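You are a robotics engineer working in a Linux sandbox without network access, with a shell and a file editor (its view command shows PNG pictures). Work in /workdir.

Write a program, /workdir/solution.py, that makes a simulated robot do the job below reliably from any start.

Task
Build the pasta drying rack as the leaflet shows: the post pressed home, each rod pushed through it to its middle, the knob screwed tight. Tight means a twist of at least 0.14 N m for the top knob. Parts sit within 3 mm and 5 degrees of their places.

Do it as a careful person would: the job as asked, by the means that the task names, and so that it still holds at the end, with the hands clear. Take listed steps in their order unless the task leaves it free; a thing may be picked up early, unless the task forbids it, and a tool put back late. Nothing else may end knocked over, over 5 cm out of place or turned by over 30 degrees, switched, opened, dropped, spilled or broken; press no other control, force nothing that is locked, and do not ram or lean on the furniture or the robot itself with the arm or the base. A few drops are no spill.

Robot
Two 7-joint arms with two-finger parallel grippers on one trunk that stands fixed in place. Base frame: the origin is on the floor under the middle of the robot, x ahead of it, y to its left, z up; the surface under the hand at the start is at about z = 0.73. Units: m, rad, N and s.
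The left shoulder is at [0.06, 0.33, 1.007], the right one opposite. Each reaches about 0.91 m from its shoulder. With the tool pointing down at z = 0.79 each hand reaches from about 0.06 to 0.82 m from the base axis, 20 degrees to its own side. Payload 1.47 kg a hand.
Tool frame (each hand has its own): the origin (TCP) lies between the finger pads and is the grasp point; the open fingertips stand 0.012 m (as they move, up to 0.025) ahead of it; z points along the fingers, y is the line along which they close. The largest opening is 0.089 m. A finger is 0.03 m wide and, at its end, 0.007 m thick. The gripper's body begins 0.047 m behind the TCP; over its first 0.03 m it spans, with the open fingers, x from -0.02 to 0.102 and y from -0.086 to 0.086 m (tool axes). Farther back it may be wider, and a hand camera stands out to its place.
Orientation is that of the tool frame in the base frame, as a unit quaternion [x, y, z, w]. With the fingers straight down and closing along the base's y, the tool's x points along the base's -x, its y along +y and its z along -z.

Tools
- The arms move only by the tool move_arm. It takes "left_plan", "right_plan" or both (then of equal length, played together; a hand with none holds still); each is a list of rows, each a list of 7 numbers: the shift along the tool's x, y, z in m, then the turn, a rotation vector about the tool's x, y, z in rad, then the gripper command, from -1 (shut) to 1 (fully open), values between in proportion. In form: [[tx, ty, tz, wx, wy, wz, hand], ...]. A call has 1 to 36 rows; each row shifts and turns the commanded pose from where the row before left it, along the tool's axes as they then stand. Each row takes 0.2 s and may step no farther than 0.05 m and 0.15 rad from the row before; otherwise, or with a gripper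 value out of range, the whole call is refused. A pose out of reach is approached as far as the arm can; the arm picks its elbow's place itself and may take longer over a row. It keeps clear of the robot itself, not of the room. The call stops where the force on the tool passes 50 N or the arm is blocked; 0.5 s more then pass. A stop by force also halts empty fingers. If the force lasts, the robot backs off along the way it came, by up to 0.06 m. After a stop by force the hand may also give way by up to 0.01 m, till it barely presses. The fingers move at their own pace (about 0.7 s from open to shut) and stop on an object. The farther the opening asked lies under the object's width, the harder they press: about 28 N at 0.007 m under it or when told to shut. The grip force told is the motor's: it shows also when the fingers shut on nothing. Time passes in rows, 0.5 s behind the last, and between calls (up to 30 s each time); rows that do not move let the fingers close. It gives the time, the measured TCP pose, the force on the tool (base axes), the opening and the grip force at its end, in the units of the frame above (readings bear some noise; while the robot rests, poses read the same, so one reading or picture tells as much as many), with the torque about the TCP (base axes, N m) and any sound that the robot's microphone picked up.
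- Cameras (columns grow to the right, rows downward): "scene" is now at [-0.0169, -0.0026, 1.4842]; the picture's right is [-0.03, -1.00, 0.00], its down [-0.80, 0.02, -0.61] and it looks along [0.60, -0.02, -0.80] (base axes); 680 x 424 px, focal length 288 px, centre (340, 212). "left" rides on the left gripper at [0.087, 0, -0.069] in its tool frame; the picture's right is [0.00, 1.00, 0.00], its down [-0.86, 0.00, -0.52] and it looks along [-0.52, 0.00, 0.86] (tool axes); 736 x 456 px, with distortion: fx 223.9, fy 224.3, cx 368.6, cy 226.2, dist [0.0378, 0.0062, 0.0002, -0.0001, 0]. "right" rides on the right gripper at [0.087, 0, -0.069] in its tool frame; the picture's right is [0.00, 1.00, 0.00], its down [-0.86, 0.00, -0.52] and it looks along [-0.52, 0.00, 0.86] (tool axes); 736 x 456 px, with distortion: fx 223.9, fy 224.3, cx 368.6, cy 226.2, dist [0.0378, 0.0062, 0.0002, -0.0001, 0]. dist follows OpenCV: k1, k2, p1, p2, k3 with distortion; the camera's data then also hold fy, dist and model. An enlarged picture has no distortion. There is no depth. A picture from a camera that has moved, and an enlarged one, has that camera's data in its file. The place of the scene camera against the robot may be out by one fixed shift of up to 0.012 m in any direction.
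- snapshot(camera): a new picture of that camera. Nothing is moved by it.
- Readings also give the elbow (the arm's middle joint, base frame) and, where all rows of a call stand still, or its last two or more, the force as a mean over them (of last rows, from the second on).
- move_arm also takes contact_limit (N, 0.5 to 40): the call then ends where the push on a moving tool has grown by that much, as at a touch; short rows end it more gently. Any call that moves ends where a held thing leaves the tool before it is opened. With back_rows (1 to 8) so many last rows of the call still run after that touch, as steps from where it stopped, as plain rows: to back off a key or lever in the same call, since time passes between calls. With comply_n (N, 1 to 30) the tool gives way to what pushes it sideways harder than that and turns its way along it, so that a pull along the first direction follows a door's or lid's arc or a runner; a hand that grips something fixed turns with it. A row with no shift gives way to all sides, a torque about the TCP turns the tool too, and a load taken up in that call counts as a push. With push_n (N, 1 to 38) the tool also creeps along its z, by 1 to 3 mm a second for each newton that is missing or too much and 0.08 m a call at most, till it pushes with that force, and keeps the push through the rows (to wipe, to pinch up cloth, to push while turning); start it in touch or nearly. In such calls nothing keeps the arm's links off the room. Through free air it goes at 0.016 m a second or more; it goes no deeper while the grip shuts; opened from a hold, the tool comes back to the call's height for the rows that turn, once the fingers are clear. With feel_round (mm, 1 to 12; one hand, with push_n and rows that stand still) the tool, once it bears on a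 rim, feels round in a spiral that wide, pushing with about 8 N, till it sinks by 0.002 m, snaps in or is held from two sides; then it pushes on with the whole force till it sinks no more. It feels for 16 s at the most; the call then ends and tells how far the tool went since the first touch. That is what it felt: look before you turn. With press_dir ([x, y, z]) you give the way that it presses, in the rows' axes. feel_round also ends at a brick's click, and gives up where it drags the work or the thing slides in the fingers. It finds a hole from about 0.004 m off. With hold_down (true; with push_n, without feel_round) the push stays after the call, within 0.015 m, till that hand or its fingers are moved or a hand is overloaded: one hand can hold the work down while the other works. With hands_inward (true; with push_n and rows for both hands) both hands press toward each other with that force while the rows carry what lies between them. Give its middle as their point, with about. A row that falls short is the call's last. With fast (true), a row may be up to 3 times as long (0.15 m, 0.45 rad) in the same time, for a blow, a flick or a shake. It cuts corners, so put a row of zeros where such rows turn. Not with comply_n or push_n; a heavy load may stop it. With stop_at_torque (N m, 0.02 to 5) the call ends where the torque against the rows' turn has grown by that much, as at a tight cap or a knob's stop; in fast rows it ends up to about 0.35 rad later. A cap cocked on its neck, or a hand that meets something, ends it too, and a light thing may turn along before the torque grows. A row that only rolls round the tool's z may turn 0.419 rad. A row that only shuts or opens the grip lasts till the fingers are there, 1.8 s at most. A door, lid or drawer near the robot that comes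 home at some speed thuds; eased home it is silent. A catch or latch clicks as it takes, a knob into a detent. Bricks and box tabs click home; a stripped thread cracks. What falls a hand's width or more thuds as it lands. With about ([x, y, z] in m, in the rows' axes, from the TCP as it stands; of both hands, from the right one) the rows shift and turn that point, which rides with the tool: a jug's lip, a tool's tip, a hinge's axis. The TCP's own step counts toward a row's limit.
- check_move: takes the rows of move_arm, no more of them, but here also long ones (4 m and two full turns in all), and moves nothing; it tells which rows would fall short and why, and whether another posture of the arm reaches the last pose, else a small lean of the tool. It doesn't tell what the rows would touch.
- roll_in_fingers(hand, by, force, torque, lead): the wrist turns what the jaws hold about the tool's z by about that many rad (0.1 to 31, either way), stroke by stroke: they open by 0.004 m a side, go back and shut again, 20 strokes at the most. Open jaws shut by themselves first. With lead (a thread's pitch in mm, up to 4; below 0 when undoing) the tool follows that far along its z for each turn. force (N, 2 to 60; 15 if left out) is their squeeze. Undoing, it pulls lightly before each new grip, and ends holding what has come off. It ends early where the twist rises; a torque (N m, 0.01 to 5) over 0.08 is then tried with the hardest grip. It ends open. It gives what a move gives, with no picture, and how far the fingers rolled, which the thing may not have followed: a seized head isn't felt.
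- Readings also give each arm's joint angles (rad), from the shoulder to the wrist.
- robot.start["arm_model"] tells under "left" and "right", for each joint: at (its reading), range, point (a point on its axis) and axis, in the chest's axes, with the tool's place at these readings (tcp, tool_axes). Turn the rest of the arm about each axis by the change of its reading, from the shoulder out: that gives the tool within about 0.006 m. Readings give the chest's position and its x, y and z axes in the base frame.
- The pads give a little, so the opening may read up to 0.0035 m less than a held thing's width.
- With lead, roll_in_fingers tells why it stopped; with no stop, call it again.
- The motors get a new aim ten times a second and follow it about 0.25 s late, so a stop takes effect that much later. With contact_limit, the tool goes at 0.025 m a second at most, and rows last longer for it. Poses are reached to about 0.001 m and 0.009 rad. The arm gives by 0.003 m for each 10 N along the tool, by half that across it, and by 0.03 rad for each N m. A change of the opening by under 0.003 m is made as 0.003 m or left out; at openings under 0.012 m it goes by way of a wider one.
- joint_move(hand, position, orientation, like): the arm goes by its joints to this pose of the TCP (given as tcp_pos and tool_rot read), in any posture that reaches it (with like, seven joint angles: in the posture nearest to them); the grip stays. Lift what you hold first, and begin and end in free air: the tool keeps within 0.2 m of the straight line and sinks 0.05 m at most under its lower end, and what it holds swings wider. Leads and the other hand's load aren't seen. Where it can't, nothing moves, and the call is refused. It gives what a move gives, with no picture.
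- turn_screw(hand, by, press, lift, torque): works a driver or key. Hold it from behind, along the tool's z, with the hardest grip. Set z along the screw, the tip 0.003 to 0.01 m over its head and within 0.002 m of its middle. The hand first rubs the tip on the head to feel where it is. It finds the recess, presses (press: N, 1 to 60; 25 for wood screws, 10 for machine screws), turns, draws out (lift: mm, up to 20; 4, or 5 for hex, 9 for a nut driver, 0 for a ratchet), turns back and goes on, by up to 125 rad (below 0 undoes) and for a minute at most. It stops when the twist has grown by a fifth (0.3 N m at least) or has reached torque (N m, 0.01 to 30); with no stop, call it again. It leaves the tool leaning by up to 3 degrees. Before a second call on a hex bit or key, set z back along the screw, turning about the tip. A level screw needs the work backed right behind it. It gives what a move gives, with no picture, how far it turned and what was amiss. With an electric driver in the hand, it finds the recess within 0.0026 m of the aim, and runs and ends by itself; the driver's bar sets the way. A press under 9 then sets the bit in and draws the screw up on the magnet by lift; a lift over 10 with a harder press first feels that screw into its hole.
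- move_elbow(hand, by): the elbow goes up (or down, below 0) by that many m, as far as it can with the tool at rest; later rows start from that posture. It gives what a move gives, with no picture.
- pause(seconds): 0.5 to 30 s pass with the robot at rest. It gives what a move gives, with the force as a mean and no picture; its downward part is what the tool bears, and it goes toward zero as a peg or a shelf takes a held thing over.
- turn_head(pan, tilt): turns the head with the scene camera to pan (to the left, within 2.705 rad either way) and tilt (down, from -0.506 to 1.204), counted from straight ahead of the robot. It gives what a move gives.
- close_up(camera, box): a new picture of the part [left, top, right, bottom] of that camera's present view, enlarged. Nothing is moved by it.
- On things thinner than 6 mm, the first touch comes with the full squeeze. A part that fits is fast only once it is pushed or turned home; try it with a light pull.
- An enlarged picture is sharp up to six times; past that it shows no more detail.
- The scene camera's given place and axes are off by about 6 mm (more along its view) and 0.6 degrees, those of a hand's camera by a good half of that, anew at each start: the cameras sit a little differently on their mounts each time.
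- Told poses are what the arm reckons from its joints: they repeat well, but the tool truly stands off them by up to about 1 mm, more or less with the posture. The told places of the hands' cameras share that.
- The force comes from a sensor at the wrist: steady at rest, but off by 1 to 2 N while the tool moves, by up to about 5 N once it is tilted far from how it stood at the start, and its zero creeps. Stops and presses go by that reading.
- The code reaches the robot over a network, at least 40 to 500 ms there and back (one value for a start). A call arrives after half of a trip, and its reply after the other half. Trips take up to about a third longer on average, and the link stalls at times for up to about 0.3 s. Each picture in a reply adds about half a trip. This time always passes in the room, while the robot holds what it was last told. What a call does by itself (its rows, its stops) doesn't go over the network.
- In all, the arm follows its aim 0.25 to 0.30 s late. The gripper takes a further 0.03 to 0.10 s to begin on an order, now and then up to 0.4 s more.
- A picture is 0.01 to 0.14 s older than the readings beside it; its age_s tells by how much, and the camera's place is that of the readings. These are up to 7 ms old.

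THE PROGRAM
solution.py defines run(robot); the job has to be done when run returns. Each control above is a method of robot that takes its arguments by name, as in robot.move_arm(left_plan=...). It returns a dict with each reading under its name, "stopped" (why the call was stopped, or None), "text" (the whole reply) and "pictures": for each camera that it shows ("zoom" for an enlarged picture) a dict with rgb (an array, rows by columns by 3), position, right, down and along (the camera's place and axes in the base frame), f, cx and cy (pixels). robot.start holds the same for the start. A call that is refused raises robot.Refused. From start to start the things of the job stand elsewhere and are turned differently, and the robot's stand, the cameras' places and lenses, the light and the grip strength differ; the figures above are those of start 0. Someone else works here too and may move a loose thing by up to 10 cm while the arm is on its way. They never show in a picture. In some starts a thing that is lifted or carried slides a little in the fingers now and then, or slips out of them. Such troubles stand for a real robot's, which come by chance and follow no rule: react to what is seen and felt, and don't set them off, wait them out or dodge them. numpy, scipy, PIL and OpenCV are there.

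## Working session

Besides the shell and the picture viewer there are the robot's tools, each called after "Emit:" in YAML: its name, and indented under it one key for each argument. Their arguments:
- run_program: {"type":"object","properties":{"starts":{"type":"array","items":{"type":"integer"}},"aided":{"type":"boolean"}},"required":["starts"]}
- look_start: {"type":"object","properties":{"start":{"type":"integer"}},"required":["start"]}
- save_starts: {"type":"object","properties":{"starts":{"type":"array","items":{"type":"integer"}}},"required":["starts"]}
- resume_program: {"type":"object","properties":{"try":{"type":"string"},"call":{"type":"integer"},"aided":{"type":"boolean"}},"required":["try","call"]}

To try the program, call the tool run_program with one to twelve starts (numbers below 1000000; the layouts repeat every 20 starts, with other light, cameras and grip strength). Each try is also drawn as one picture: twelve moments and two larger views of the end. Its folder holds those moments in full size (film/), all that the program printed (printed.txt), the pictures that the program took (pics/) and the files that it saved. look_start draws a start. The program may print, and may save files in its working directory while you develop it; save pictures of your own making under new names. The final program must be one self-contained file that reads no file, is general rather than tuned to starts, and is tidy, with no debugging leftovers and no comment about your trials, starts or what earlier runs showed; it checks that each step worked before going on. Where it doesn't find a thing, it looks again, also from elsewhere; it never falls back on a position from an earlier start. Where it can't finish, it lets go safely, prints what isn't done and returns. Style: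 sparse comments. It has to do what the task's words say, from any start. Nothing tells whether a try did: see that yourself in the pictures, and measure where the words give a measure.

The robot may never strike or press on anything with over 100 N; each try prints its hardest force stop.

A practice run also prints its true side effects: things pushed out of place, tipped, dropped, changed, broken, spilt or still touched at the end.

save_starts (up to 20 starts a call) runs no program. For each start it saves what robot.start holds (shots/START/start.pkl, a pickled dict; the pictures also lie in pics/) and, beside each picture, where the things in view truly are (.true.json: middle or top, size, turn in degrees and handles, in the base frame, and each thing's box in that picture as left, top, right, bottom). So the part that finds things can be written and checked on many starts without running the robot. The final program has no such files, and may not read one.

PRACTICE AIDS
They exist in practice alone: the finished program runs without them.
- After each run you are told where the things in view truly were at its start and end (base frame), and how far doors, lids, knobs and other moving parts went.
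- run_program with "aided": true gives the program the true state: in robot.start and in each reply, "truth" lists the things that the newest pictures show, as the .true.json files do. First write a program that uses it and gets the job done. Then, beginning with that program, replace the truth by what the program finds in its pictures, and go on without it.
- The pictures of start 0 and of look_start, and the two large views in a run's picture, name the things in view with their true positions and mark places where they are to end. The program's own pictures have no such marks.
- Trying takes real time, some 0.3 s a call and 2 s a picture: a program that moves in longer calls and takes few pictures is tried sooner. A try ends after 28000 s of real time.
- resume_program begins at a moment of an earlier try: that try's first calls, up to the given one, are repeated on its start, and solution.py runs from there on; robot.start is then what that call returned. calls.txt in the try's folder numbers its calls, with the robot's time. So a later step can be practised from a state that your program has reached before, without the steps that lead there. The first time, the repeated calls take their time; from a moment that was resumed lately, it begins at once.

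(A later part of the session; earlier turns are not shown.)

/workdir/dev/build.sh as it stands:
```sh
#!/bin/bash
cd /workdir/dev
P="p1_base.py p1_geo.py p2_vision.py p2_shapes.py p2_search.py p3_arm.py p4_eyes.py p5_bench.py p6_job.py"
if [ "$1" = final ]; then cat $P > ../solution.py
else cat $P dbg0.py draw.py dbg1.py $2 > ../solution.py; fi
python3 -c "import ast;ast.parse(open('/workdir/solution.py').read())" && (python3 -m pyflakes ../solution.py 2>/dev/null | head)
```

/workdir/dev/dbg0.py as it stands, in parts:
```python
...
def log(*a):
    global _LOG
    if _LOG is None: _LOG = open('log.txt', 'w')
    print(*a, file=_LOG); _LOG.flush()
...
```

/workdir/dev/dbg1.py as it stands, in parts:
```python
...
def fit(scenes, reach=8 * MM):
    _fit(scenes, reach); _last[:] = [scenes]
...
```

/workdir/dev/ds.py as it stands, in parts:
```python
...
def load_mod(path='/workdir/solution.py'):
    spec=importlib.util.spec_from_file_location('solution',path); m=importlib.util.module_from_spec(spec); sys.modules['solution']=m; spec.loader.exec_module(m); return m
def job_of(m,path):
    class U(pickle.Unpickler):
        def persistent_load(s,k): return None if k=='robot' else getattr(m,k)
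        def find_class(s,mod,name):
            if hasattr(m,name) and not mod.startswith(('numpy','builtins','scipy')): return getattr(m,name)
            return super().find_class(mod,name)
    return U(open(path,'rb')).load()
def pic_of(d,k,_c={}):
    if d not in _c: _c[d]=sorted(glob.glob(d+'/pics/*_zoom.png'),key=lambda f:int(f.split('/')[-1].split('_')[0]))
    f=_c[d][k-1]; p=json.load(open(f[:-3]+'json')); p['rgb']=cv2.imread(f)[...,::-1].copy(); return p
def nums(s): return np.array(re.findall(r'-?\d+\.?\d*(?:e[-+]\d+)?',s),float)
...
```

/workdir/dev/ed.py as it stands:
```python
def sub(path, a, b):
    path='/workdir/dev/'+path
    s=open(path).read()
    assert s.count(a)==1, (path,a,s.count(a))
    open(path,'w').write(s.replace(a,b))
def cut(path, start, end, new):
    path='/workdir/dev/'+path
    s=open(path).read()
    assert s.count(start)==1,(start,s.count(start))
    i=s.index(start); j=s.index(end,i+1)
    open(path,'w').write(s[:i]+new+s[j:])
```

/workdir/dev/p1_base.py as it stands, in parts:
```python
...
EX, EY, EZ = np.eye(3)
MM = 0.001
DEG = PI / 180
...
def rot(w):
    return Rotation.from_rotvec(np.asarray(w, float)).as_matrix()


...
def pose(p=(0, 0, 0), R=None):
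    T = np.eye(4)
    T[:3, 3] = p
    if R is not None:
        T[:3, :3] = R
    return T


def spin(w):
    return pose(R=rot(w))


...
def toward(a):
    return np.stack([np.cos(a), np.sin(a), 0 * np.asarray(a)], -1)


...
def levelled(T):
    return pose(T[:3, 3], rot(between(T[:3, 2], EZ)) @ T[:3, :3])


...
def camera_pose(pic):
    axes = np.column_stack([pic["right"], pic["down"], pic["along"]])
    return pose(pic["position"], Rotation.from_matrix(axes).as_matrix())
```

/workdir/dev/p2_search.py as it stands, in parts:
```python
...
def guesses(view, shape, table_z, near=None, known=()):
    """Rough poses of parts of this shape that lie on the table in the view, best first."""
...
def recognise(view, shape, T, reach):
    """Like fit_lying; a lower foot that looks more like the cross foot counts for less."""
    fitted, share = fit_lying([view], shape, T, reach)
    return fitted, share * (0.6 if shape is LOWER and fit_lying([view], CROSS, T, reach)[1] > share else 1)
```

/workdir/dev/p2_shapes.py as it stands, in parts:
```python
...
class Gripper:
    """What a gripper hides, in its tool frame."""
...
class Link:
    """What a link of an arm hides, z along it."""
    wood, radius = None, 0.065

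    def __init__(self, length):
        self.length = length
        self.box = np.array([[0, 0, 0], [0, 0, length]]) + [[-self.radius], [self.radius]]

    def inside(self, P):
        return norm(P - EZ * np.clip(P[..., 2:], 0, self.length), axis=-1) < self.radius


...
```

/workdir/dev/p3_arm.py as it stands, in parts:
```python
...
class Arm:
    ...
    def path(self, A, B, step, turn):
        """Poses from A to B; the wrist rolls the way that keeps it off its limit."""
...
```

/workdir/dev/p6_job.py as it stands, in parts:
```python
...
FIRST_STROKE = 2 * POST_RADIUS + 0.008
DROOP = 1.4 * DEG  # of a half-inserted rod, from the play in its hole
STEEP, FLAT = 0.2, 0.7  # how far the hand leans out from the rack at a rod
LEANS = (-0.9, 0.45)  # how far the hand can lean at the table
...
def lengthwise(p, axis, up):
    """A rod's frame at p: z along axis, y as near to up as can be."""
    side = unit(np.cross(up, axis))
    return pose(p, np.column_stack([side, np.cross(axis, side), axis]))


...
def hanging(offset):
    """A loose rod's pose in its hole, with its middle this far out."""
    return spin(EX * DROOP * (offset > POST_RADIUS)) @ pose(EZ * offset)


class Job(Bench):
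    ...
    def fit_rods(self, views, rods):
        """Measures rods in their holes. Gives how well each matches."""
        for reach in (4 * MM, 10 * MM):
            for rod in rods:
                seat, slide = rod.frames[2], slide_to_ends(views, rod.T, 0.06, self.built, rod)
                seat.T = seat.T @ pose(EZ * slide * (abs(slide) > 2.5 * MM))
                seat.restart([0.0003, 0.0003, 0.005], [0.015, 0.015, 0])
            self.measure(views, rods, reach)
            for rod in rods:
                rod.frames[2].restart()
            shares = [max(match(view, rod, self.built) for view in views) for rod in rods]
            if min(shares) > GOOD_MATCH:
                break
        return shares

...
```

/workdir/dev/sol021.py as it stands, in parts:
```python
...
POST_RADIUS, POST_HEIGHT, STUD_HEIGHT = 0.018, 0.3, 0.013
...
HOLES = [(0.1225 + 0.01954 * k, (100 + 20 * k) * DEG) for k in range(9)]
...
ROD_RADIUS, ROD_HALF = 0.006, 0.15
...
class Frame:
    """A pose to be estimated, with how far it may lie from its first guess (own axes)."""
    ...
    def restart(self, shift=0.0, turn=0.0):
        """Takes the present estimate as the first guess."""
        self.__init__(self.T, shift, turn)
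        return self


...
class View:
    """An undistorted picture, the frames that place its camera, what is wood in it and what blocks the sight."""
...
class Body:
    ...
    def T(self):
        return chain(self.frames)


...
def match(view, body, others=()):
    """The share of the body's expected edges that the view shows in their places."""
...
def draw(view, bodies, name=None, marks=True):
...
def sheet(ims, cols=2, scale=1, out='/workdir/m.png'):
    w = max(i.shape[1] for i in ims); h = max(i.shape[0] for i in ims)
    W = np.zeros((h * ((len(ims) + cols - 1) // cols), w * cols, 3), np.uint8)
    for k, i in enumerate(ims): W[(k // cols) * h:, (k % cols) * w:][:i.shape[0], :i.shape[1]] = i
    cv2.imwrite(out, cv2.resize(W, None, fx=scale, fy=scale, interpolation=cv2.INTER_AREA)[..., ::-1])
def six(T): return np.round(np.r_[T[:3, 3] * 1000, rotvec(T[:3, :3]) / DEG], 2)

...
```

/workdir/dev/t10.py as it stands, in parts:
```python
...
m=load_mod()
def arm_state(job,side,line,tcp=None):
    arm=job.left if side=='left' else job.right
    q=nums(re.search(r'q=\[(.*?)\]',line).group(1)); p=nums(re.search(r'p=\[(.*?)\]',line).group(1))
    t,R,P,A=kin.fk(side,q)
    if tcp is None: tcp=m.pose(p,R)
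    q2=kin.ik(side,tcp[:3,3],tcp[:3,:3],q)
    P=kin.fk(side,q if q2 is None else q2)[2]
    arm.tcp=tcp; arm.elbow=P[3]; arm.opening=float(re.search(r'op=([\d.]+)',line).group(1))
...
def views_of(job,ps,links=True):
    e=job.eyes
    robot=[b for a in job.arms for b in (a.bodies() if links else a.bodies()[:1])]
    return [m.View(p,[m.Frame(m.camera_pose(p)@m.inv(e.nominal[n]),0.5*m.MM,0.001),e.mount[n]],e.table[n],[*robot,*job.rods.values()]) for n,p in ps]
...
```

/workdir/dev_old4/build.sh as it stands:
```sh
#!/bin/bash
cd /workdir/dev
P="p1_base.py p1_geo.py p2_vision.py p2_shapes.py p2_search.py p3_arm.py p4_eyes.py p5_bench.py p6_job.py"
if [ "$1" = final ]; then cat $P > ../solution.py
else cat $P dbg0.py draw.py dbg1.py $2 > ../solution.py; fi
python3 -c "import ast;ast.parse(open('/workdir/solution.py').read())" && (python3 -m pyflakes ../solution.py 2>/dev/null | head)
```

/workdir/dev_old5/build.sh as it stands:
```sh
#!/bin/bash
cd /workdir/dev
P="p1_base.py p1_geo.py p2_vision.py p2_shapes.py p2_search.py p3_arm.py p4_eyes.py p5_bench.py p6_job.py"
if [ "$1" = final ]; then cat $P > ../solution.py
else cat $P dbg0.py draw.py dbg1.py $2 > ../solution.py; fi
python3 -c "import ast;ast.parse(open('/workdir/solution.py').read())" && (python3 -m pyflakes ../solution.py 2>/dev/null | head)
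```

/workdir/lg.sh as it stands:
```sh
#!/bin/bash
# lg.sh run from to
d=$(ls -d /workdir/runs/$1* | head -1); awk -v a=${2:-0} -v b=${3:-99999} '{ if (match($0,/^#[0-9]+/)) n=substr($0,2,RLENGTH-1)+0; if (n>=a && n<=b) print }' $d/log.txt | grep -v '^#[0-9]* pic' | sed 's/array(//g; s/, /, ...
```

View /workdir/m.png

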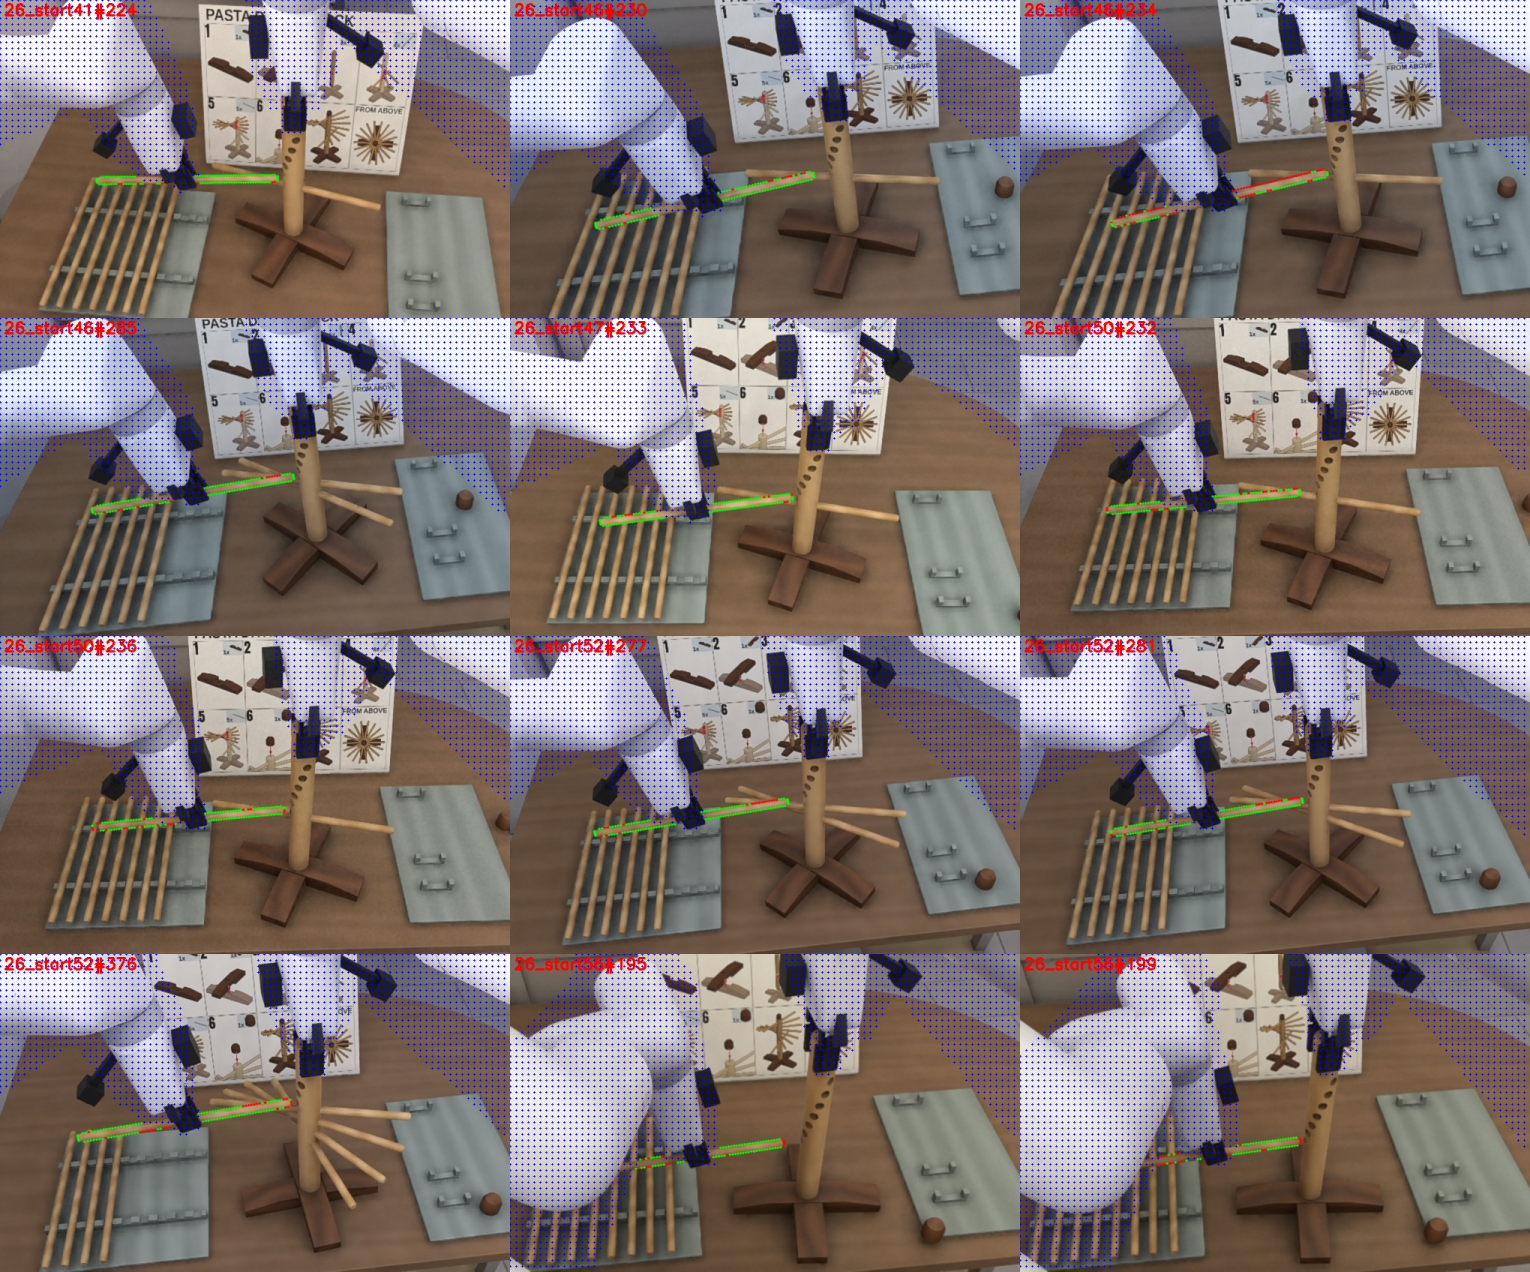

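```bash
cd /workdir; python3 - <<'E'
import sys; sys.path.insert(0,'dev')
from ed import *
sub('p2_shapes.py','wood, radius = None, 0.065','wood, radius = None, 0.06')
sub('p6_job.py','''DROOP = 1.4 * DEG  # of a half-inserted rod, from the play in its hole
''','''PLAY = 0.88 * MM  # of a rod in its hole
''')
sub('p6_job.py','''    return spin(EX * DROOP * (offset > POST_RADIUS)) @ pose(EZ * offset)''','''    bearing = np.clip(ROD_HALF + POST_RADIUS - offset - 0.007, 0.008, 2 * POST_RADIUS)
    return spin(EX * PLAY / bearing * (offset > POST_RADIUS)) @ pose(EZ * offset)''')
sub('p6_job.py','''                seat.T = seat.T @ pose(EZ * slide * (abs(slide) > 2.5 * MM))
''','''                if abs(slide) > 2.5 * MM:
                    seat.T = hanging(seat.T[2, 3] + slide)
''')
E
dev/build.sh dev
cat > dev/t11.py <<'E'
from t10 import *
d='/workdir/runs/026_start56'
pics=[];last={};ims=[]
for l in open(d+'/log.txt'):
    x=re.match(r'#(\d+) pic(\d+) (\w+)',l)
    if x: pics.append((x.group(3),int(x.group(2)))); call=x.group(1)
    x=re.match(r'#\d+ t=[\d.]+ \w* ?([LR]) n=',l)
    if x: last[x.group(1)]=l
    x=re.search(r'rack \[(.*?)\]',l)
    if x: r=nums(x.group(1))
    if 'TROUBLE in rod_offset' in l and len(ims)<4:
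        job=job_of(m,d+'/ck04.pkl'); job.rack.T=m.pose(r[:3]/1000,m.rot(r[3:]*m.DEG))
        ps=[(n,pic_of(d,i)) for n,i in pics[-2:]]
        arm_state(job,'left',last['L'],m.camera_pose(ps[0][1])@m.inv(job.eyes.nominal['left'])); arm_state(job,'right',last['R'])
        h,a=m.HOLES[0]; f=np.sign(job.post.T[:3,:3]@m.toward(a)@m.toward(m.ENTRY))
        hole=job.post.frames[1].T@m.lengthwise(h*m.EZ,m.toward(a)*f,m.EZ)
        rod=job.rods[0]=m.Body(m.ROD,job.rack,m.Frame(hole),m.Frame(m.hanging(0.124)))
        vs=views_of(job,ps)
        print(call,job.fit_rods(vs,[rod]),m.six(rod.frames[2].T),rod.T[:3,3],m.six(m.hanging(rod.frames[2].T[2,3])))
        ims+=[m.draw(v,job.built+[rod]) for v in vs]
m.sheet(ims,2,1)
E
cd dev; python3 t11.py
```

```text
207 [np.float64(0.84375)] [  0.41 -10.09 153.64   5.13  -0.11  -0.  ] [ 0.5676 -0.0164  0.8716] [  0.   -16.87 152.71   6.3    0.     0.  ]Traceback (most recent call last):
  File "/workdir/dev/t11.py", line 12, in <module>
    job=job_of(m,d+'/ck04.pkl'); job.rack.T=m.pose(r[:3]/1000,m.rot(r[3:]*m.DEG))
                                                              ~~~~~^^^^^^^^^^^^^
  File "/workdir/solution.py", line 32, in rot
    return Rotation.from_rotvec(np.asarray(w, float)).as_matrix()
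           ~~~~~~~~~~~~~~~~~~~~^^^^^^^^^^^^^^^^^^^^^^
  File "scipy/spatial/transform/_rotation.pyx", line 1280, in scipy.spatial.transform._rotation.Rotation.from_rotvec
ValueError: Expected `rot_vec` to have shape (3,) or (N, 3), got (0,)
```

View /workdir/m.png

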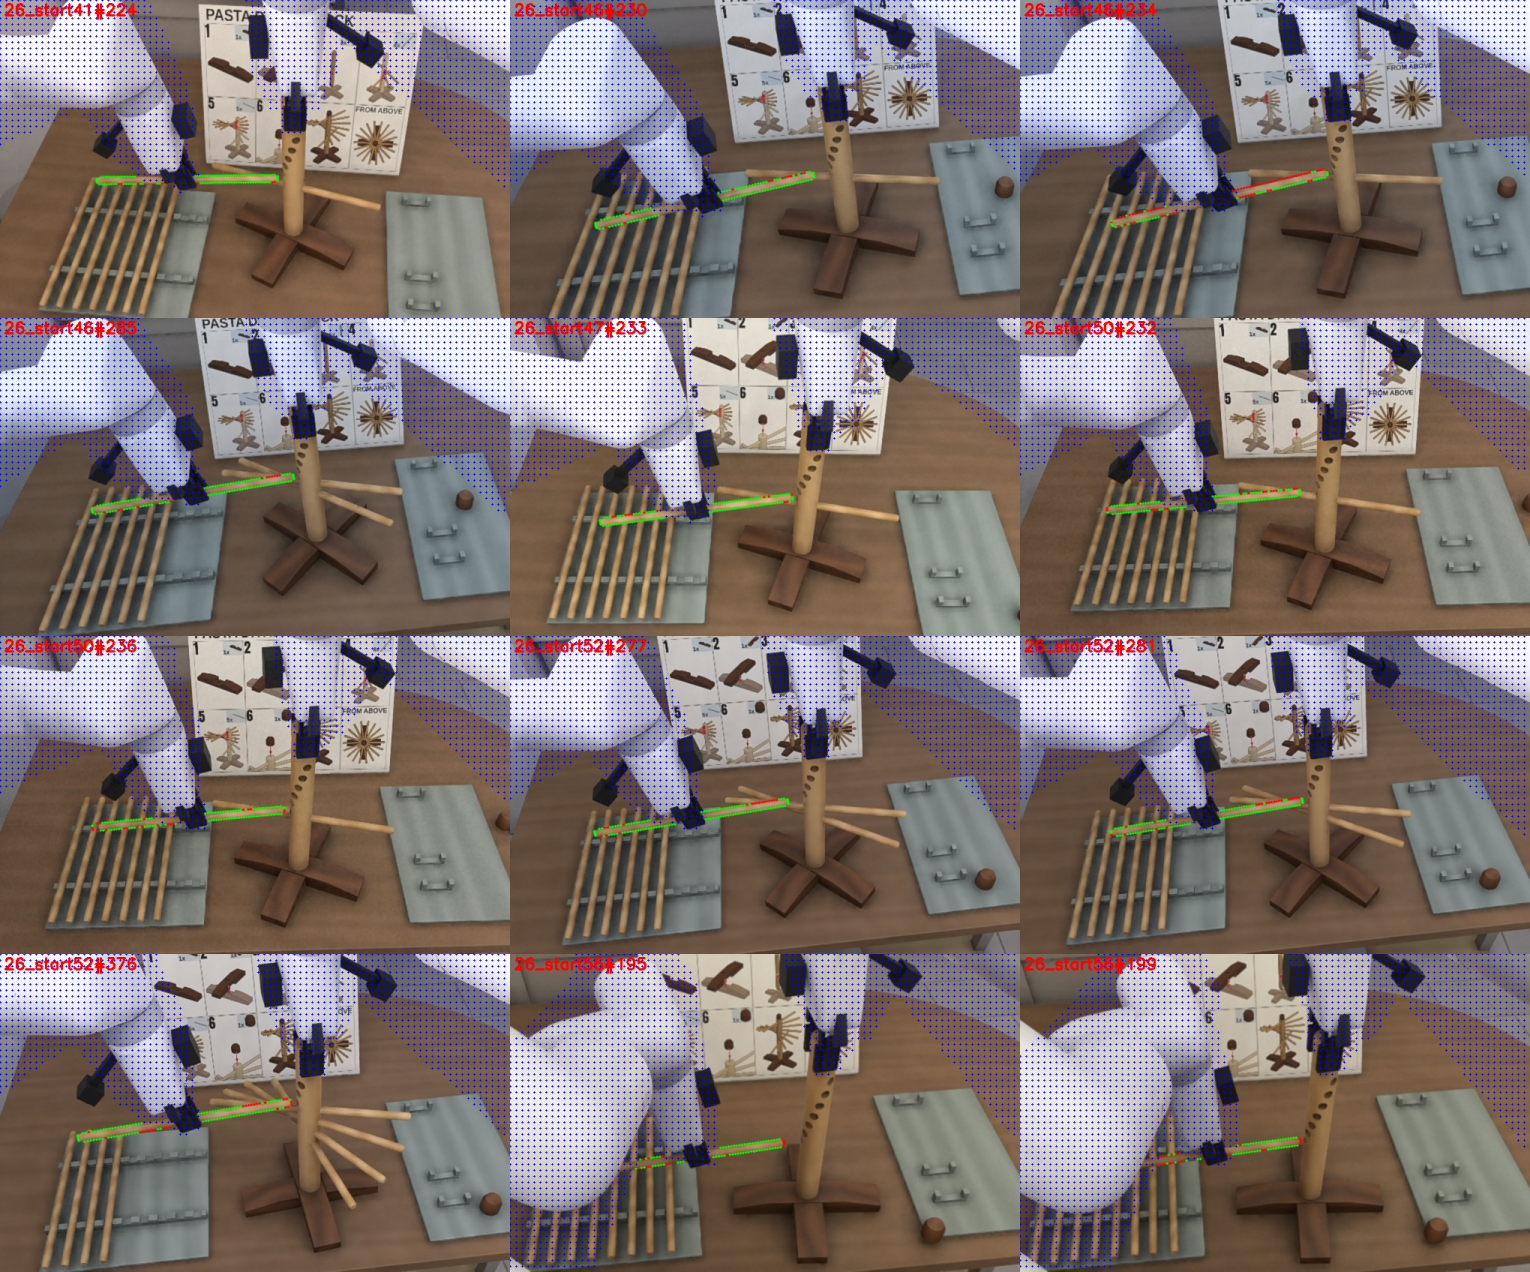

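```bash
cd /workdir; sed -i 's/offset - 0.007, 0.008, 2 \* POST_RADIUS/offset - 0.007, 0.009, 2 * POST_RADIUS/' dev/p6_job.py; grep -h "calib" runs/026_*/log.txt | cut -c1-330 | sed 's/array(//g; s/  */ /g' | head -44; ./lg.sh 026_start40 20 72 200 | grep -v check
```

```text
 TROUBLE in calibrate the lower foot moved while it was looked at
 d005 bad_calibrate [[0.46], [0.5], [0.55], [0.43], [0.41], [0.47], [0.18], [0.2], [0.52], [0.48], [0.16]]
 TROUBLE in calibrate the lower foot moved while it was looked at
 d010 bad_calibrate [[0.44], [0.55], [0.5], [0.45], [0.43], [0.48], [0.18], [0.22], [0.46], [0.46], [0.15]]
 TROUBLE in calibrate the lower foot moved while it was looked at
 d015 bad_calibrate [[0.44], [0.53], [0.4], [0.43], [0.42], [0.49], [0.18], [0.17], [0.3], [0.44], [0.12]]
 TROUBLE in calibrate the lower foot moved while it was looked at
 d020 bad_calibrate [[0.52], [0.51], [0.38], [0.39], [0.47], [0.48], [0.17], [0.21], [0.34], [0.52], [0.14]]
 TROUBLE in calibrate the lower foot moved while it was looked at
 d025 bad_calibrate [[0.41], [0.51], [0.46], [0.39], [0.54], [0.59], [0.15], [0.16], [0.31], [0.5], [0.17]]
 TROUBLE in calibrate the lower foot moved while it was looked at
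 d030 bad_calibrate [[0.47], [0.57], [0.46], [0.37], [0.46], [0.58], [0.15], [0.16], [0.29], [0.42], [0.13]]
 TROUBLE in calibrate the lower foot moved while it was looked at
 d035 bad_calibrate [[0.52], [0.58], [0.52], [0.37], [0.48], [0.55], [0.11], [0.16], [0.32], [0.47], [0.11]]
 calib [489.98 35.78 729.79 0. 0.02 -5.16] {'left': [ 3.04, 3.42, -7.17, 0.2 , 0.05, -0.02]), 'right': [0.64, 3.01, 1.68, 0.01, 0.11, 0.13]), 'scene': [ 12.58, -0.17, -15.97, -0.62, -0.34, 0. ])}
 calib [0.97, 0.97, 0.96, 0.97, 0.97, 0.97, 0.96, 0.96, 0.94, 0.96, 0.93]
 calib [500.45 -47.63 729.34 0.02 -0.02 175.49] {'left': [ 2.33, 2.49, -7.5 , -0.12, 0.12, 0.16]), 'right': [ 5.37, 1.99, -2.9 , -0.35, 0.06, -0.25]), 'scene': [ 5.61, -9.76, -14.35, -0.28, 0.77, 0.09])}
 calib [0.97, 0.97, 0.96, 0.96, 0.97, 0.97, 0.96, 0.95, 0.94, 0.97, 0.93]
 calib [522.27 19.9 729.03 0.01 0.09 -5.02] {'left': [-0.59, -0.92, -0.28, -0.05, -0.01, 0.08]), 'right': [-0.65, 0.65, -5.07, 0.15, -0.04, -0.16]), 'scene': [ 5.71, 2.28, -11.44, -1.15, -0.2 , -0.17])}
 calib [0.95, 0.94, 0.96, 0.97, 0.97, 0.96, 0.97, 0.88, 0.95, 0.97, 0.94]
 calib [483.33 -64.34 729.71 -0. -0.03 175.24] {'left': [-2.77, -2.23, -2.93, -0.1 , 0.07, -0.33]), 'right': [-2.05, -2.21, 5.42, -0.09, 0.12, 0.41]), 'scene': [ -0.96, -11.82, -3.54, -0.52, 0.32, 0.24])}
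 calib [0.95, 0.97, 0.89, 0.97, 0.96, 0.96, 0.97, 0.96, 0.97, 0.96, 0.92]
 calib [552.14 -60.16 729.71 -0.02 -0.01 175.02] {'left': [-2.55, 0.59, 4.43, 0.07, -0.04, 0.03]), 'right': [-0.85, -1.2 , -1.93, -0.04, 0.1 , -0.05]), 'scene': [ 1.4 , -5.93, -5.53, -0.59, -0.38, -0.27])}
 calib [0.96, 0.94, 0.96, 0.97, 0.97, 0.97, 0.97, 0.95, 0.96, 0.96, 0.97]
 calib [552.35 -70.75 730.06 -0.03 0.01 174.5 ] {'left': [-0.37, -0.38, -2.79, 0.17, -0.08, -0.19]), 'right': [ 0.77, 0.58, -3.81, -0.04, -0.49, 0.47]), 'scene': [ -5.62, -5.7 , -16.97, -0.53, -0.21, -0.11])}
 calib [0.97, 0.96, 0.96, 0.97, 0.97, 0.9, 0.97, 0.96, 0.88, 0.91, 0.97]
 calib [ 580.77 -169.9 729.64 -0.01 -0.07 175.01] {'left': [-3.66, -1.73, 1.49, 0.18, 0.18, -0.15]), 'right': [ 5.06, 3.4 , 0.01, -0.11, 0.19, 0.06]), 'scene': [-11.29, -10.81, -2.39, -0.12, 0.38, -0.12])}
 calib [0.96, 0.89, 0.92, 0.97, 0.96, 0.97, 0.97, 0.94, 0.96, 0.97, 0.94]
 calib [494.94 -56.48 729.65 0.01 -0.01 -5.21] {'left': [-1.98, -2.84, 2.34, -0. , -0.2 , -0.14]), 'right': [ 1.77, 1.81, 1.09, 0.02, -0.18, -0.06]), 'scene': [ -1.67, -11.35, -13.49, -0.6 , 0.32, -0.13])}
 calib [0.97, 0.97, 0.95, 0.97, 0.97, 0.96, 0.97, 0.95, 0.95, 0.95, 0.93]
 TROUBLE in calibrate the lower foot moved while it was looked at
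 d005 bad_calibrate [[0.13], [0.31], [0.2], [0.43], [0.03], [0.37], [0.33], [0.25], [0.36], [0.38], [0.07]]
 TROUBLE in calibrate the lower foot moved while it was looked at
 d010 bad_calibrate [[0.14], [0.32], [0.18], [0.39], [0.06], [0.29], [0.36], [0.27], [0.34], [0.45], [0.1]]
 TROUBLE in calibrate the lower foot moved while it was looked at
 d015 bad_calibrate [[0.15], [0.3], [0.21], [0.39], [0.05], [0.39], [0.34], [0.3], [0.33], [0.35], [0.06]]
 TROUBLE in calibrate the lower foot moved while it was looked at
 d024 bad_calibrate [[0.17], [0.22], [0.22], [0.31], [0.13], [0.34], [0.37], [0.25], [0.21], [0.3], [0.07]]
 TROUBLE in calibrate the lower foot moved while it was looked at
 d029 bad_calibrate [[0.15], [0.31], [0.19], [0.39], [0.04], [0.33], [0.37], [0.28], [0.34], [0.4], [0.04]]
 TROUBLE in calibrate the lower foot moved while it was looked at
 d034 bad_calibrate [[0.15], [0.34], [0.22], [0.34], [0.11], [0.29], [0.42], [0.22], [0.31], [0.36], [0.08]]
 calib [549.01 -8.52 729.72 -0.01 -0.03 174.61] {'left': [ 0.28, -1.61, 1.49, -0.05, -0.09, 0.05]), 'right': [ 3.06, -0.28, -1.83, -0.04, -0.04, 0.22]), 'scene': [ 2.64, -4.31, -3.23, -0.64, 0.02, -0.46])}
 calib [0.97, 0.97, 0.95, 0.97, 0.97, 0.97, 0.96, 0.94, 0.95, 0.97, 0.96]
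#21 t=36.9 R n=4 contact_limit=6 p=[0.6163,-0.1523,0.7502] F=[0.4,0.2,0.2] T=[-0.03,0.05,0.0] op=0.0889/0.0 q=[2.7,-1.0,-2.1,1.7,-1.0,1.0,-0.6] ey=-0.41 
#22 t=38.8 R n=1 p=[0.6165,-0.1512,0.7541] F=[-1.38,0.02,4.26] T=[-0.01,0.24,0.0] op=0.0461/27.7 q=[2.7,-1.0,-2.1,1.7,-1.0,1.0,-0.6] ey=-0.41 
 take True [ 616.16 -152.99 748.79 133.42 119.96 0.18]
 d003 take [[0.96],[0.96]]
 held [ 42.99 0.05 32.62 179.89 0.38 0.64]
#24 t=44.9 R n=26 p=[0.5063,-0.0306,0.814] F=[0.5,0.1,-1.6] T=[-0.01,0.14,0.0] op=0.0461/27.3 q=[2.9,-0.7,-2.2,1.9,-0.7,0.9,1.1] ey=-0.34 
 in hand [-4.66 -1.67 0.51 0.32 -0.73 0.25]
 d004 inhand [[0.77]]
#26 t=46.4 R n=2 p=[0.5126,-0.0283,0.7769] F=[-0.1,0.2,-1.7] T=[-0.02,0.05,0.0] op=0.0461/27.8 q=[2.9,-0.8,-2.2,1.9,-0.8,0.9,1.2] ey=-0.34 
#27 t=48.5 R n=7 contact_limit=4 p=[0.5118,-0.029,0.7562] F=[0.2,0.3,-1.7] T=[-0.04,0.11,-0.01] op=0.0461/27.3 q=[2.9,-0.9,-2.2,1.9,-0.9,0.9,1.2] ey=-0.35 
#28 t=49.8 R n=1 p=[0.5119,-0.0288,0.7562] F=[0.22,0.15,-0.34] T=[-0.02,0.06,0.0] op=0.0889/0.2 q=[2.9,-0.9,-2.2,1.9,-0.9,0.9,1.2] ey=-0.35 
#29 t=50.9 R n=2 p=[0.5116,-0.0288,0.816] F=[0.8,0.0,-0.2] T=[-0.01,0.11,0.0] op=0.0889/0.2 q=[2.8,-0.8,-2.1,1.9,-0.8,1.0,1.2] ey=-0.36 
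#31 t=55.6 R n=18 p=[0.3895,-0.4502,1.0507] F=[-0.3,0.1,0.6] T=[0.0,-0.04,-0.01] op=0.0889/0.0 q=[1.2,-1.1,-0.9,2.1,-0.8,1.8,0.4] ey=-0.57 
#32 t=56.9 joint_move R n=0 p=[0.3896,-0.4503,1.0497] F=[0.5,0.1,0.2] T=[-0.03,0.07,-0.02] op=0.0889/0.1 q=[0.8,-0.8,-0.8,2.2,-0.6,1.5,0.2] ey=-0.49 
#34 t=61.0 L n=16 p=[0.5285,-0.0454,0.8398] F=[-0.2,0.2,0.3] T=[-0.02,-0.03,0.0] op=0.0889/0.0 q=[1.1,0.6,-0.6,1.7,0.6,0.9,1.2] ey=0.16 
#35 t=62.1 L n=2 p=[0.5312,-0.0449,0.8429] F=[0.0,0.0,-0.2] T=[0.0,0.0,-0.01] op=0.0889/0.0 q=[1.1,0.6,-0.6,1.7,0.6,0.9,1.2] ey=0.17 
#38 t=64.5 L n=6 p=[0.4803,-0.1173,0.8596] F=[0.0,-0.3,-0.1] T=[0.04,0.0,0.01] op=0.0889/0.1 q=[1.6,0.9,-0.8,1.4,0.1,1.1,1.9] ey=0.08 
#41 t=68.2 L n=13 p=[0.4956,0.0071,0.834] F=[0.0,-0.1,0.1] T=[0.03,0.01,0.0] op=0.0889/0.0 q=[0.9,0.3,-0.3,2.2,0.2,0.4,-0.2] ey=0.23 
#44 t=72.1 L n=13 p=[0.6096,0.059,0.8589] F=[0.0,0.0,-0.2] T=[0.0,-0.01,0.0] op=0.0889/0.0 q=[0.2,0.7,0.1,1.4,0.5,1.2,-2.2] ey=0.28 
#47 t=74.5 L n=6 p=[0.5556,-0.0119,0.8427] F=[-0.3,0.0,-0.1] T=[0.0,-0.04,-0.01] op=0.0889/0.1 q=[0.8,0.5,-0.2,1.7,-0.1,0.8,-1.5] ey=0.20 
#50 t=80.7 L n=25 p=[0.3901,0.4511,1.05] F=[0.1,0.0,0.1] T=[-0.01,0.0,-0.01] op=0.0889/0.0 q=[0.3,-0.5,-0.5,2.2,-0.2,1.4,-0.1] ey=0.38 
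#51 t=82.2 joint_move L n=0 p=[0.3896,0.4505,1.05] F=[-0.3,0.1,0.2] T=[-0.02,-0.04,-0.01] op=0.0889/0.0 q=[0.8,-0.7,-0.8,2.2,-0.5,1.5,0.2] ey=0.48 
#53 t=86.5 R n=17 p=[0.56,-0.0508,0.8436] F=[0.1,0.5,0.0] T=[-0.09,0.02,0.0] op=0.0889/0.0 q=[2.9,-0.8,-2.0,1.7,-0.9,1.2,-1.0] ey=-0.35 
#56 t=89.0 R n=6 p=[0.6085,-0.126,0.8598] F=[0.3,0.2,0.1] T=[0.01,0.01,0.01] op=0.0889/0.1 q=[2.5,-1.2,-1.9,1.5,-0.6,1.3,-1.6] ey=-0.45 
#59 t=92.9 R n=13 p=[0.4981,-0.0638,0.8401] F=[-0.1,0.7,-0.1] T=[-0.08,0.0,-0.02] op=0.0889/0.1 q=[2.7,-0.4,-2.2,2.2,-0.6,0.6,0.4] ey=-0.35 
#63 t=96.5 R n=11 p=[0.4582,0.0264,0.8605] F=[0.3,0.1,-0.1] T=[-0.03,0.07,0.01] op=0.0889/0.1 q=[3.1,-0.7,-1.9,1.9,-1.3,1.4,2.2] ey=-0.30 
 choice 1 of 2
#66 t=99.5 R n=9 p=[0.54,-0.0162,0.8434] F=[0.4,0.1,0.4] T=[-0.01,0.05,-0.01] op=0.0889/0.0 q=[2.7,-1.0,-1.8,1.7,-0.9,1.2,2.1] ey=-0.39 
#69 t=104.2 R n=17 p=[0.3896,-0.4491,1.0501] F=[0.4,1.4,0.5] T=[-0.17,0.05,0.0] op=0.0889/0.2 q=[1.5,-1.4,-0.8,2.1,-1.0,2.1,0.7] ey=-0.61 
#70 t=105.7 joint_move R n=0 p=[0.3902,-0.4502,1.05] F=[0.2,0.5,0.5] T=[-0.08,0.03,-0.01] op=0.0889/0.1 q=[0.9,-0.8,-0.8,2.2,-0.6,1.5,0.2] ey=-0.49 
 TROUBLE in calibrate the lower foot moved while it was looked at
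 d005 bad_calibrate [[0.46],[0.5],[0.55],[0.43],[0.41],[0.47],[0.18],[0.2],[0.52],[0.48],[0.16]]
#72 t=107.9 pause L n=0 seconds=0.5 p=[0.3898,0.45,1.0501] F=[-0.11,0.06,0.05] T=[-0.03,-0.02,-0.01] op=0.0889/0.0 q=[0.8,-0.7,-0.8,2.2,-0.5,1.5,0.2] ey=0.48 
#72 t=107.9 pause R n=0 seconds=0.5 p=[0.3902,-0.4501,1.0501] F=[0.17,0.31,0.16] T=[-0.03,0.01,-0.01] op=0.0889/0.1 q=[0.9,-0.8,-0.8,2.2,-0.6,1.5,0.2] ey=-0.49 
```

```bash
cd /workdir; dev/build.sh dev; cat > dev/t12.py <<'E'
# offline: calibration on the logged pictures
from ds import *
m=load_mod()
def cals(runs):
    for d in runs:
        pics=[];L=open(d+'/log.txt').readlines();n=0
        for i,l in enumerate(L):
            x=re.match(r'#(\d+) pic(\d+) (\w+)',l)
            if x: pics.append((x.group(3),int(x.group(2))))
            if l.startswith('  d') and 'inhand' in l: pics=[]
            if l.startswith('  calib [') and '{' in l or 'TROUBLE in calibrate' in l:
                n+=1
                if n<3: yield d,[(nm,pic_of(d,k)) for nm,k in pics]
def run(d,ps,reach,extra):
    job=job_of(m,d+'/ck00.pkl'); e=job.eyes
    views=[m.View(p,[m.Frame(m.camera_pose(p)@m.inv(e.nominal[n]),0.5*m.MM,0.001),e.mount[n]],e.table[n],[m.Body(m.Gripper(0.089),m.Frame(m.camera_pose(p)@m.inv(e.nominal[n])))] if n!='scene' else []) for n,p in ps]
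    v=views[-3]; T=m.recognise(v,m.LOWER,m.guesses(v,m.LOWER,0.73)[0],0.01)[0]; T=m.levelled(T)
    e.mount['scene'].T=e.mount['scene'].T@m.pose(extra)
    foot=m.Body(m.LOWER,m.Frame(T,0.008,[0.001,0.001,0.04]))
    for name,mount in e.mount.items(): mount.restart(*((0.01,0.012) if name=='scene' else (0.005,0.008)))
    m.fit([(v,[foot]) for v in views],reach)
    return min(m.match(v,foot) for v in views),foot,e
if __name__=='__main__':
    for d,ps in cals(sorted(glob.glob('/workdir/runs/026_*'))):
        row=[]
        for reach in (0.015,0.03,0.045):
            s,foot,e=run(d,ps,reach,np.zeros(3)); row.append(round(s,2))
        print(d[-7:],len(ps),row,m.six(foot.T),{n:m.six(m.inv(e.nominal[n])@x.T).round(1).tolist() for n,x in e.mount.items()},flush=True)
E
cd dev; time python3 t12.py
```

```text
start40 11 [np.float64(0.27), np.float64(0.92), np.float64(0.92)] [558.79 -33.79 729.61  -0.03   0.02 175.15] {'left': [1.0, 0.3, 7.7, -0.0, -0.2, -0.2], 'right': [-1.1, -1.0, -9.5, 0.0, -0.1, -0.2], 'scene': [9.3, -11.3, 4.8, -1.0, 0.6, -0.2]}
start40 11 [np.float64(0.26), np.float64(0.92), np.float64(0.92)] [564.88 -34.99 729.93  -0.02   0.03 175.22] {'left': [0.9, 0.6, 7.2, -0.0, -0.2, -0.2], 'right': [-1.3, -0.6, -9.7, 0.1, -0.1, -0.1], 'scene': [7.2, -9.5, 5.5, -0.9, 0.8, -0.2]}
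start41 11 [np.float64(0.93), np.float64(0.93), np.float64(0.93)] [489.99  35.77 729.85   0.02  -0.   174.85] {'left': [3.0, 3.5, -7.2, 0.2, 0.0, -0.0], 'right': [0.6, 3.0, 1.6, 0.0, 0.1, 0.1], 'scene': [12.6, -0.2, -16.0, -0.6, -0.3, -0.0]}
start43 11 [np.float64(0.93), np.float64(0.93), np.float64(0.93)] [500.46 -47.64 729.33   0.02  -0.02 175.49] {'left': [2.3, 2.5, -7.5, -0.1, 0.1, 0.2], 'right': [5.4, 2.0, -2.9, -0.4, 0.1, -0.2], 'scene': [5.6, -9.8, -14.3, -0.3, 0.8, 0.1]}
start46 11 [np.float64(0.43), np.float64(0.89), np.float64(0.88)] [522.27  19.9  728.93   0.13  -0.02 174.99] {'left': [-0.6, -1.0, -0.2, -0.1, -0.0, 0.1], 'right': [-0.7, 0.6, -5.0, 0.2, -0.0, -0.2], 'scene': [5.8, 2.3, -11.4, -1.2, -0.2, -0.2]}
start47 11 [np.float64(0.89), np.float64(0.89), np.float64(0.9)] [483.33 -64.34 729.7   -0.    -0.03 175.24] {'left': [-2.8, -2.2, -2.9, -0.1, 0.1, -0.3], 'right': [-2.0, -2.2, 5.4, -0.1, 0.1, 0.4], 'scene': [-1.0, -11.8, -3.5, -0.5, 0.3, 0.2]}
start50 11 [np.float64(0.94), np.float64(0.94), np.float64(0.94)] [552.14 -60.17 729.71  -0.02  -0.01 175.02] {'left': [-2.6, 0.6, 4.4, 0.1, -0.0, 0.0], 'right': [-0.8, -1.2, -1.9, -0.0, 0.1, -0.0], 'scene': [1.4, -5.9, -5.5, -0.6, -0.4, -0.3]}
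start52 11 [np.float64(0.88), np.float64(0.88), np.float64(0.89)] [552.42 -70.76 729.92  -0.06   0.02 174.55] {'left': [-0.7, -0.8, -2.9, 0.0, 0.0, -0.2], 'right': [0.7, 0.4, -3.6, -0.1, -0.4, 0.4], 'scene': [-5.3, -5.5, -16.9, -0.5, -0.2, -0.2]}
start56 11 [np.float64(0.92), np.float64(0.89), np.float64(0.89)] [ 580.77 -169.9   729.65   -0.01   -0.07  175.01] {'left': [-3.6, -1.7, 1.5, 0.2, 0.2, -0.2], 'right': [5.1, 3.4, 0.0, -0.1, 0.2, 0.1], 'scene': [-11.5, -11.2, -2.6, -0.1, 0.4, -0.1]}
start57 11 [np.float64(0.93), np.float64(0.93), np.float64(0.93)] [494.94 -56.48 729.65  -0.02  -0.01 174.79] {'left': [-2.0, -2.8, 2.3, -0.0, -0.2, -0.1], 'right': [1.8, 1.8, 1.1, 0.0, -0.2, -0.1], 'scene': [-1.7, -11.4, -13.5, -0.6, 0.3, -0.1]}
start58 11 [np.float64(0.93), np.float64(0.93), np.float64(0.94)] [ 507.52 -124.67  729.87    0.04   -0.02  175.  ] {'left': [1.6, 4.3, 3.2, -0.2, 0.2, 0.1], 'right': [0.5, 4.4, -2.8, 0.1, 0.2, 0.4], 'scene': [-10.8, 5.4, -5.0, -0.8, -0.3, -0.4]}
start58 11 [np.float64(0.93), np.float64(0.93), np.float64(0.93)] [ 508.36 -128.71  729.91    0.05   -0.01  174.72] {'left': [1.8, 4.4, 3.2, -0.2, 0.1, 0.1], 'right': [0.4, 4.5, -3.0, 0.1, 0.2, 0.5], 'scene': [-10.3, 4.2, -5.8, -0.9, -0.4, -0.4]}
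start59 11 [np.float64(0.93), np.float64(0.94), np.float64(0.95)] [549.01  -8.52 729.73  -0.01  -0.03 174.6 ] {'left': [0.3, -1.6, 1.5, -0.0, -0.1, 0.0], 'right': [3.1, -0.3, -1.8, -0.0, -0.0, 0.2], 'scene': [2.7, -4.2, -3.2, -0.6, 0.0, -0.4]}
real	1m39.517s
user	1m48.578s
sys	0m0.668s
```

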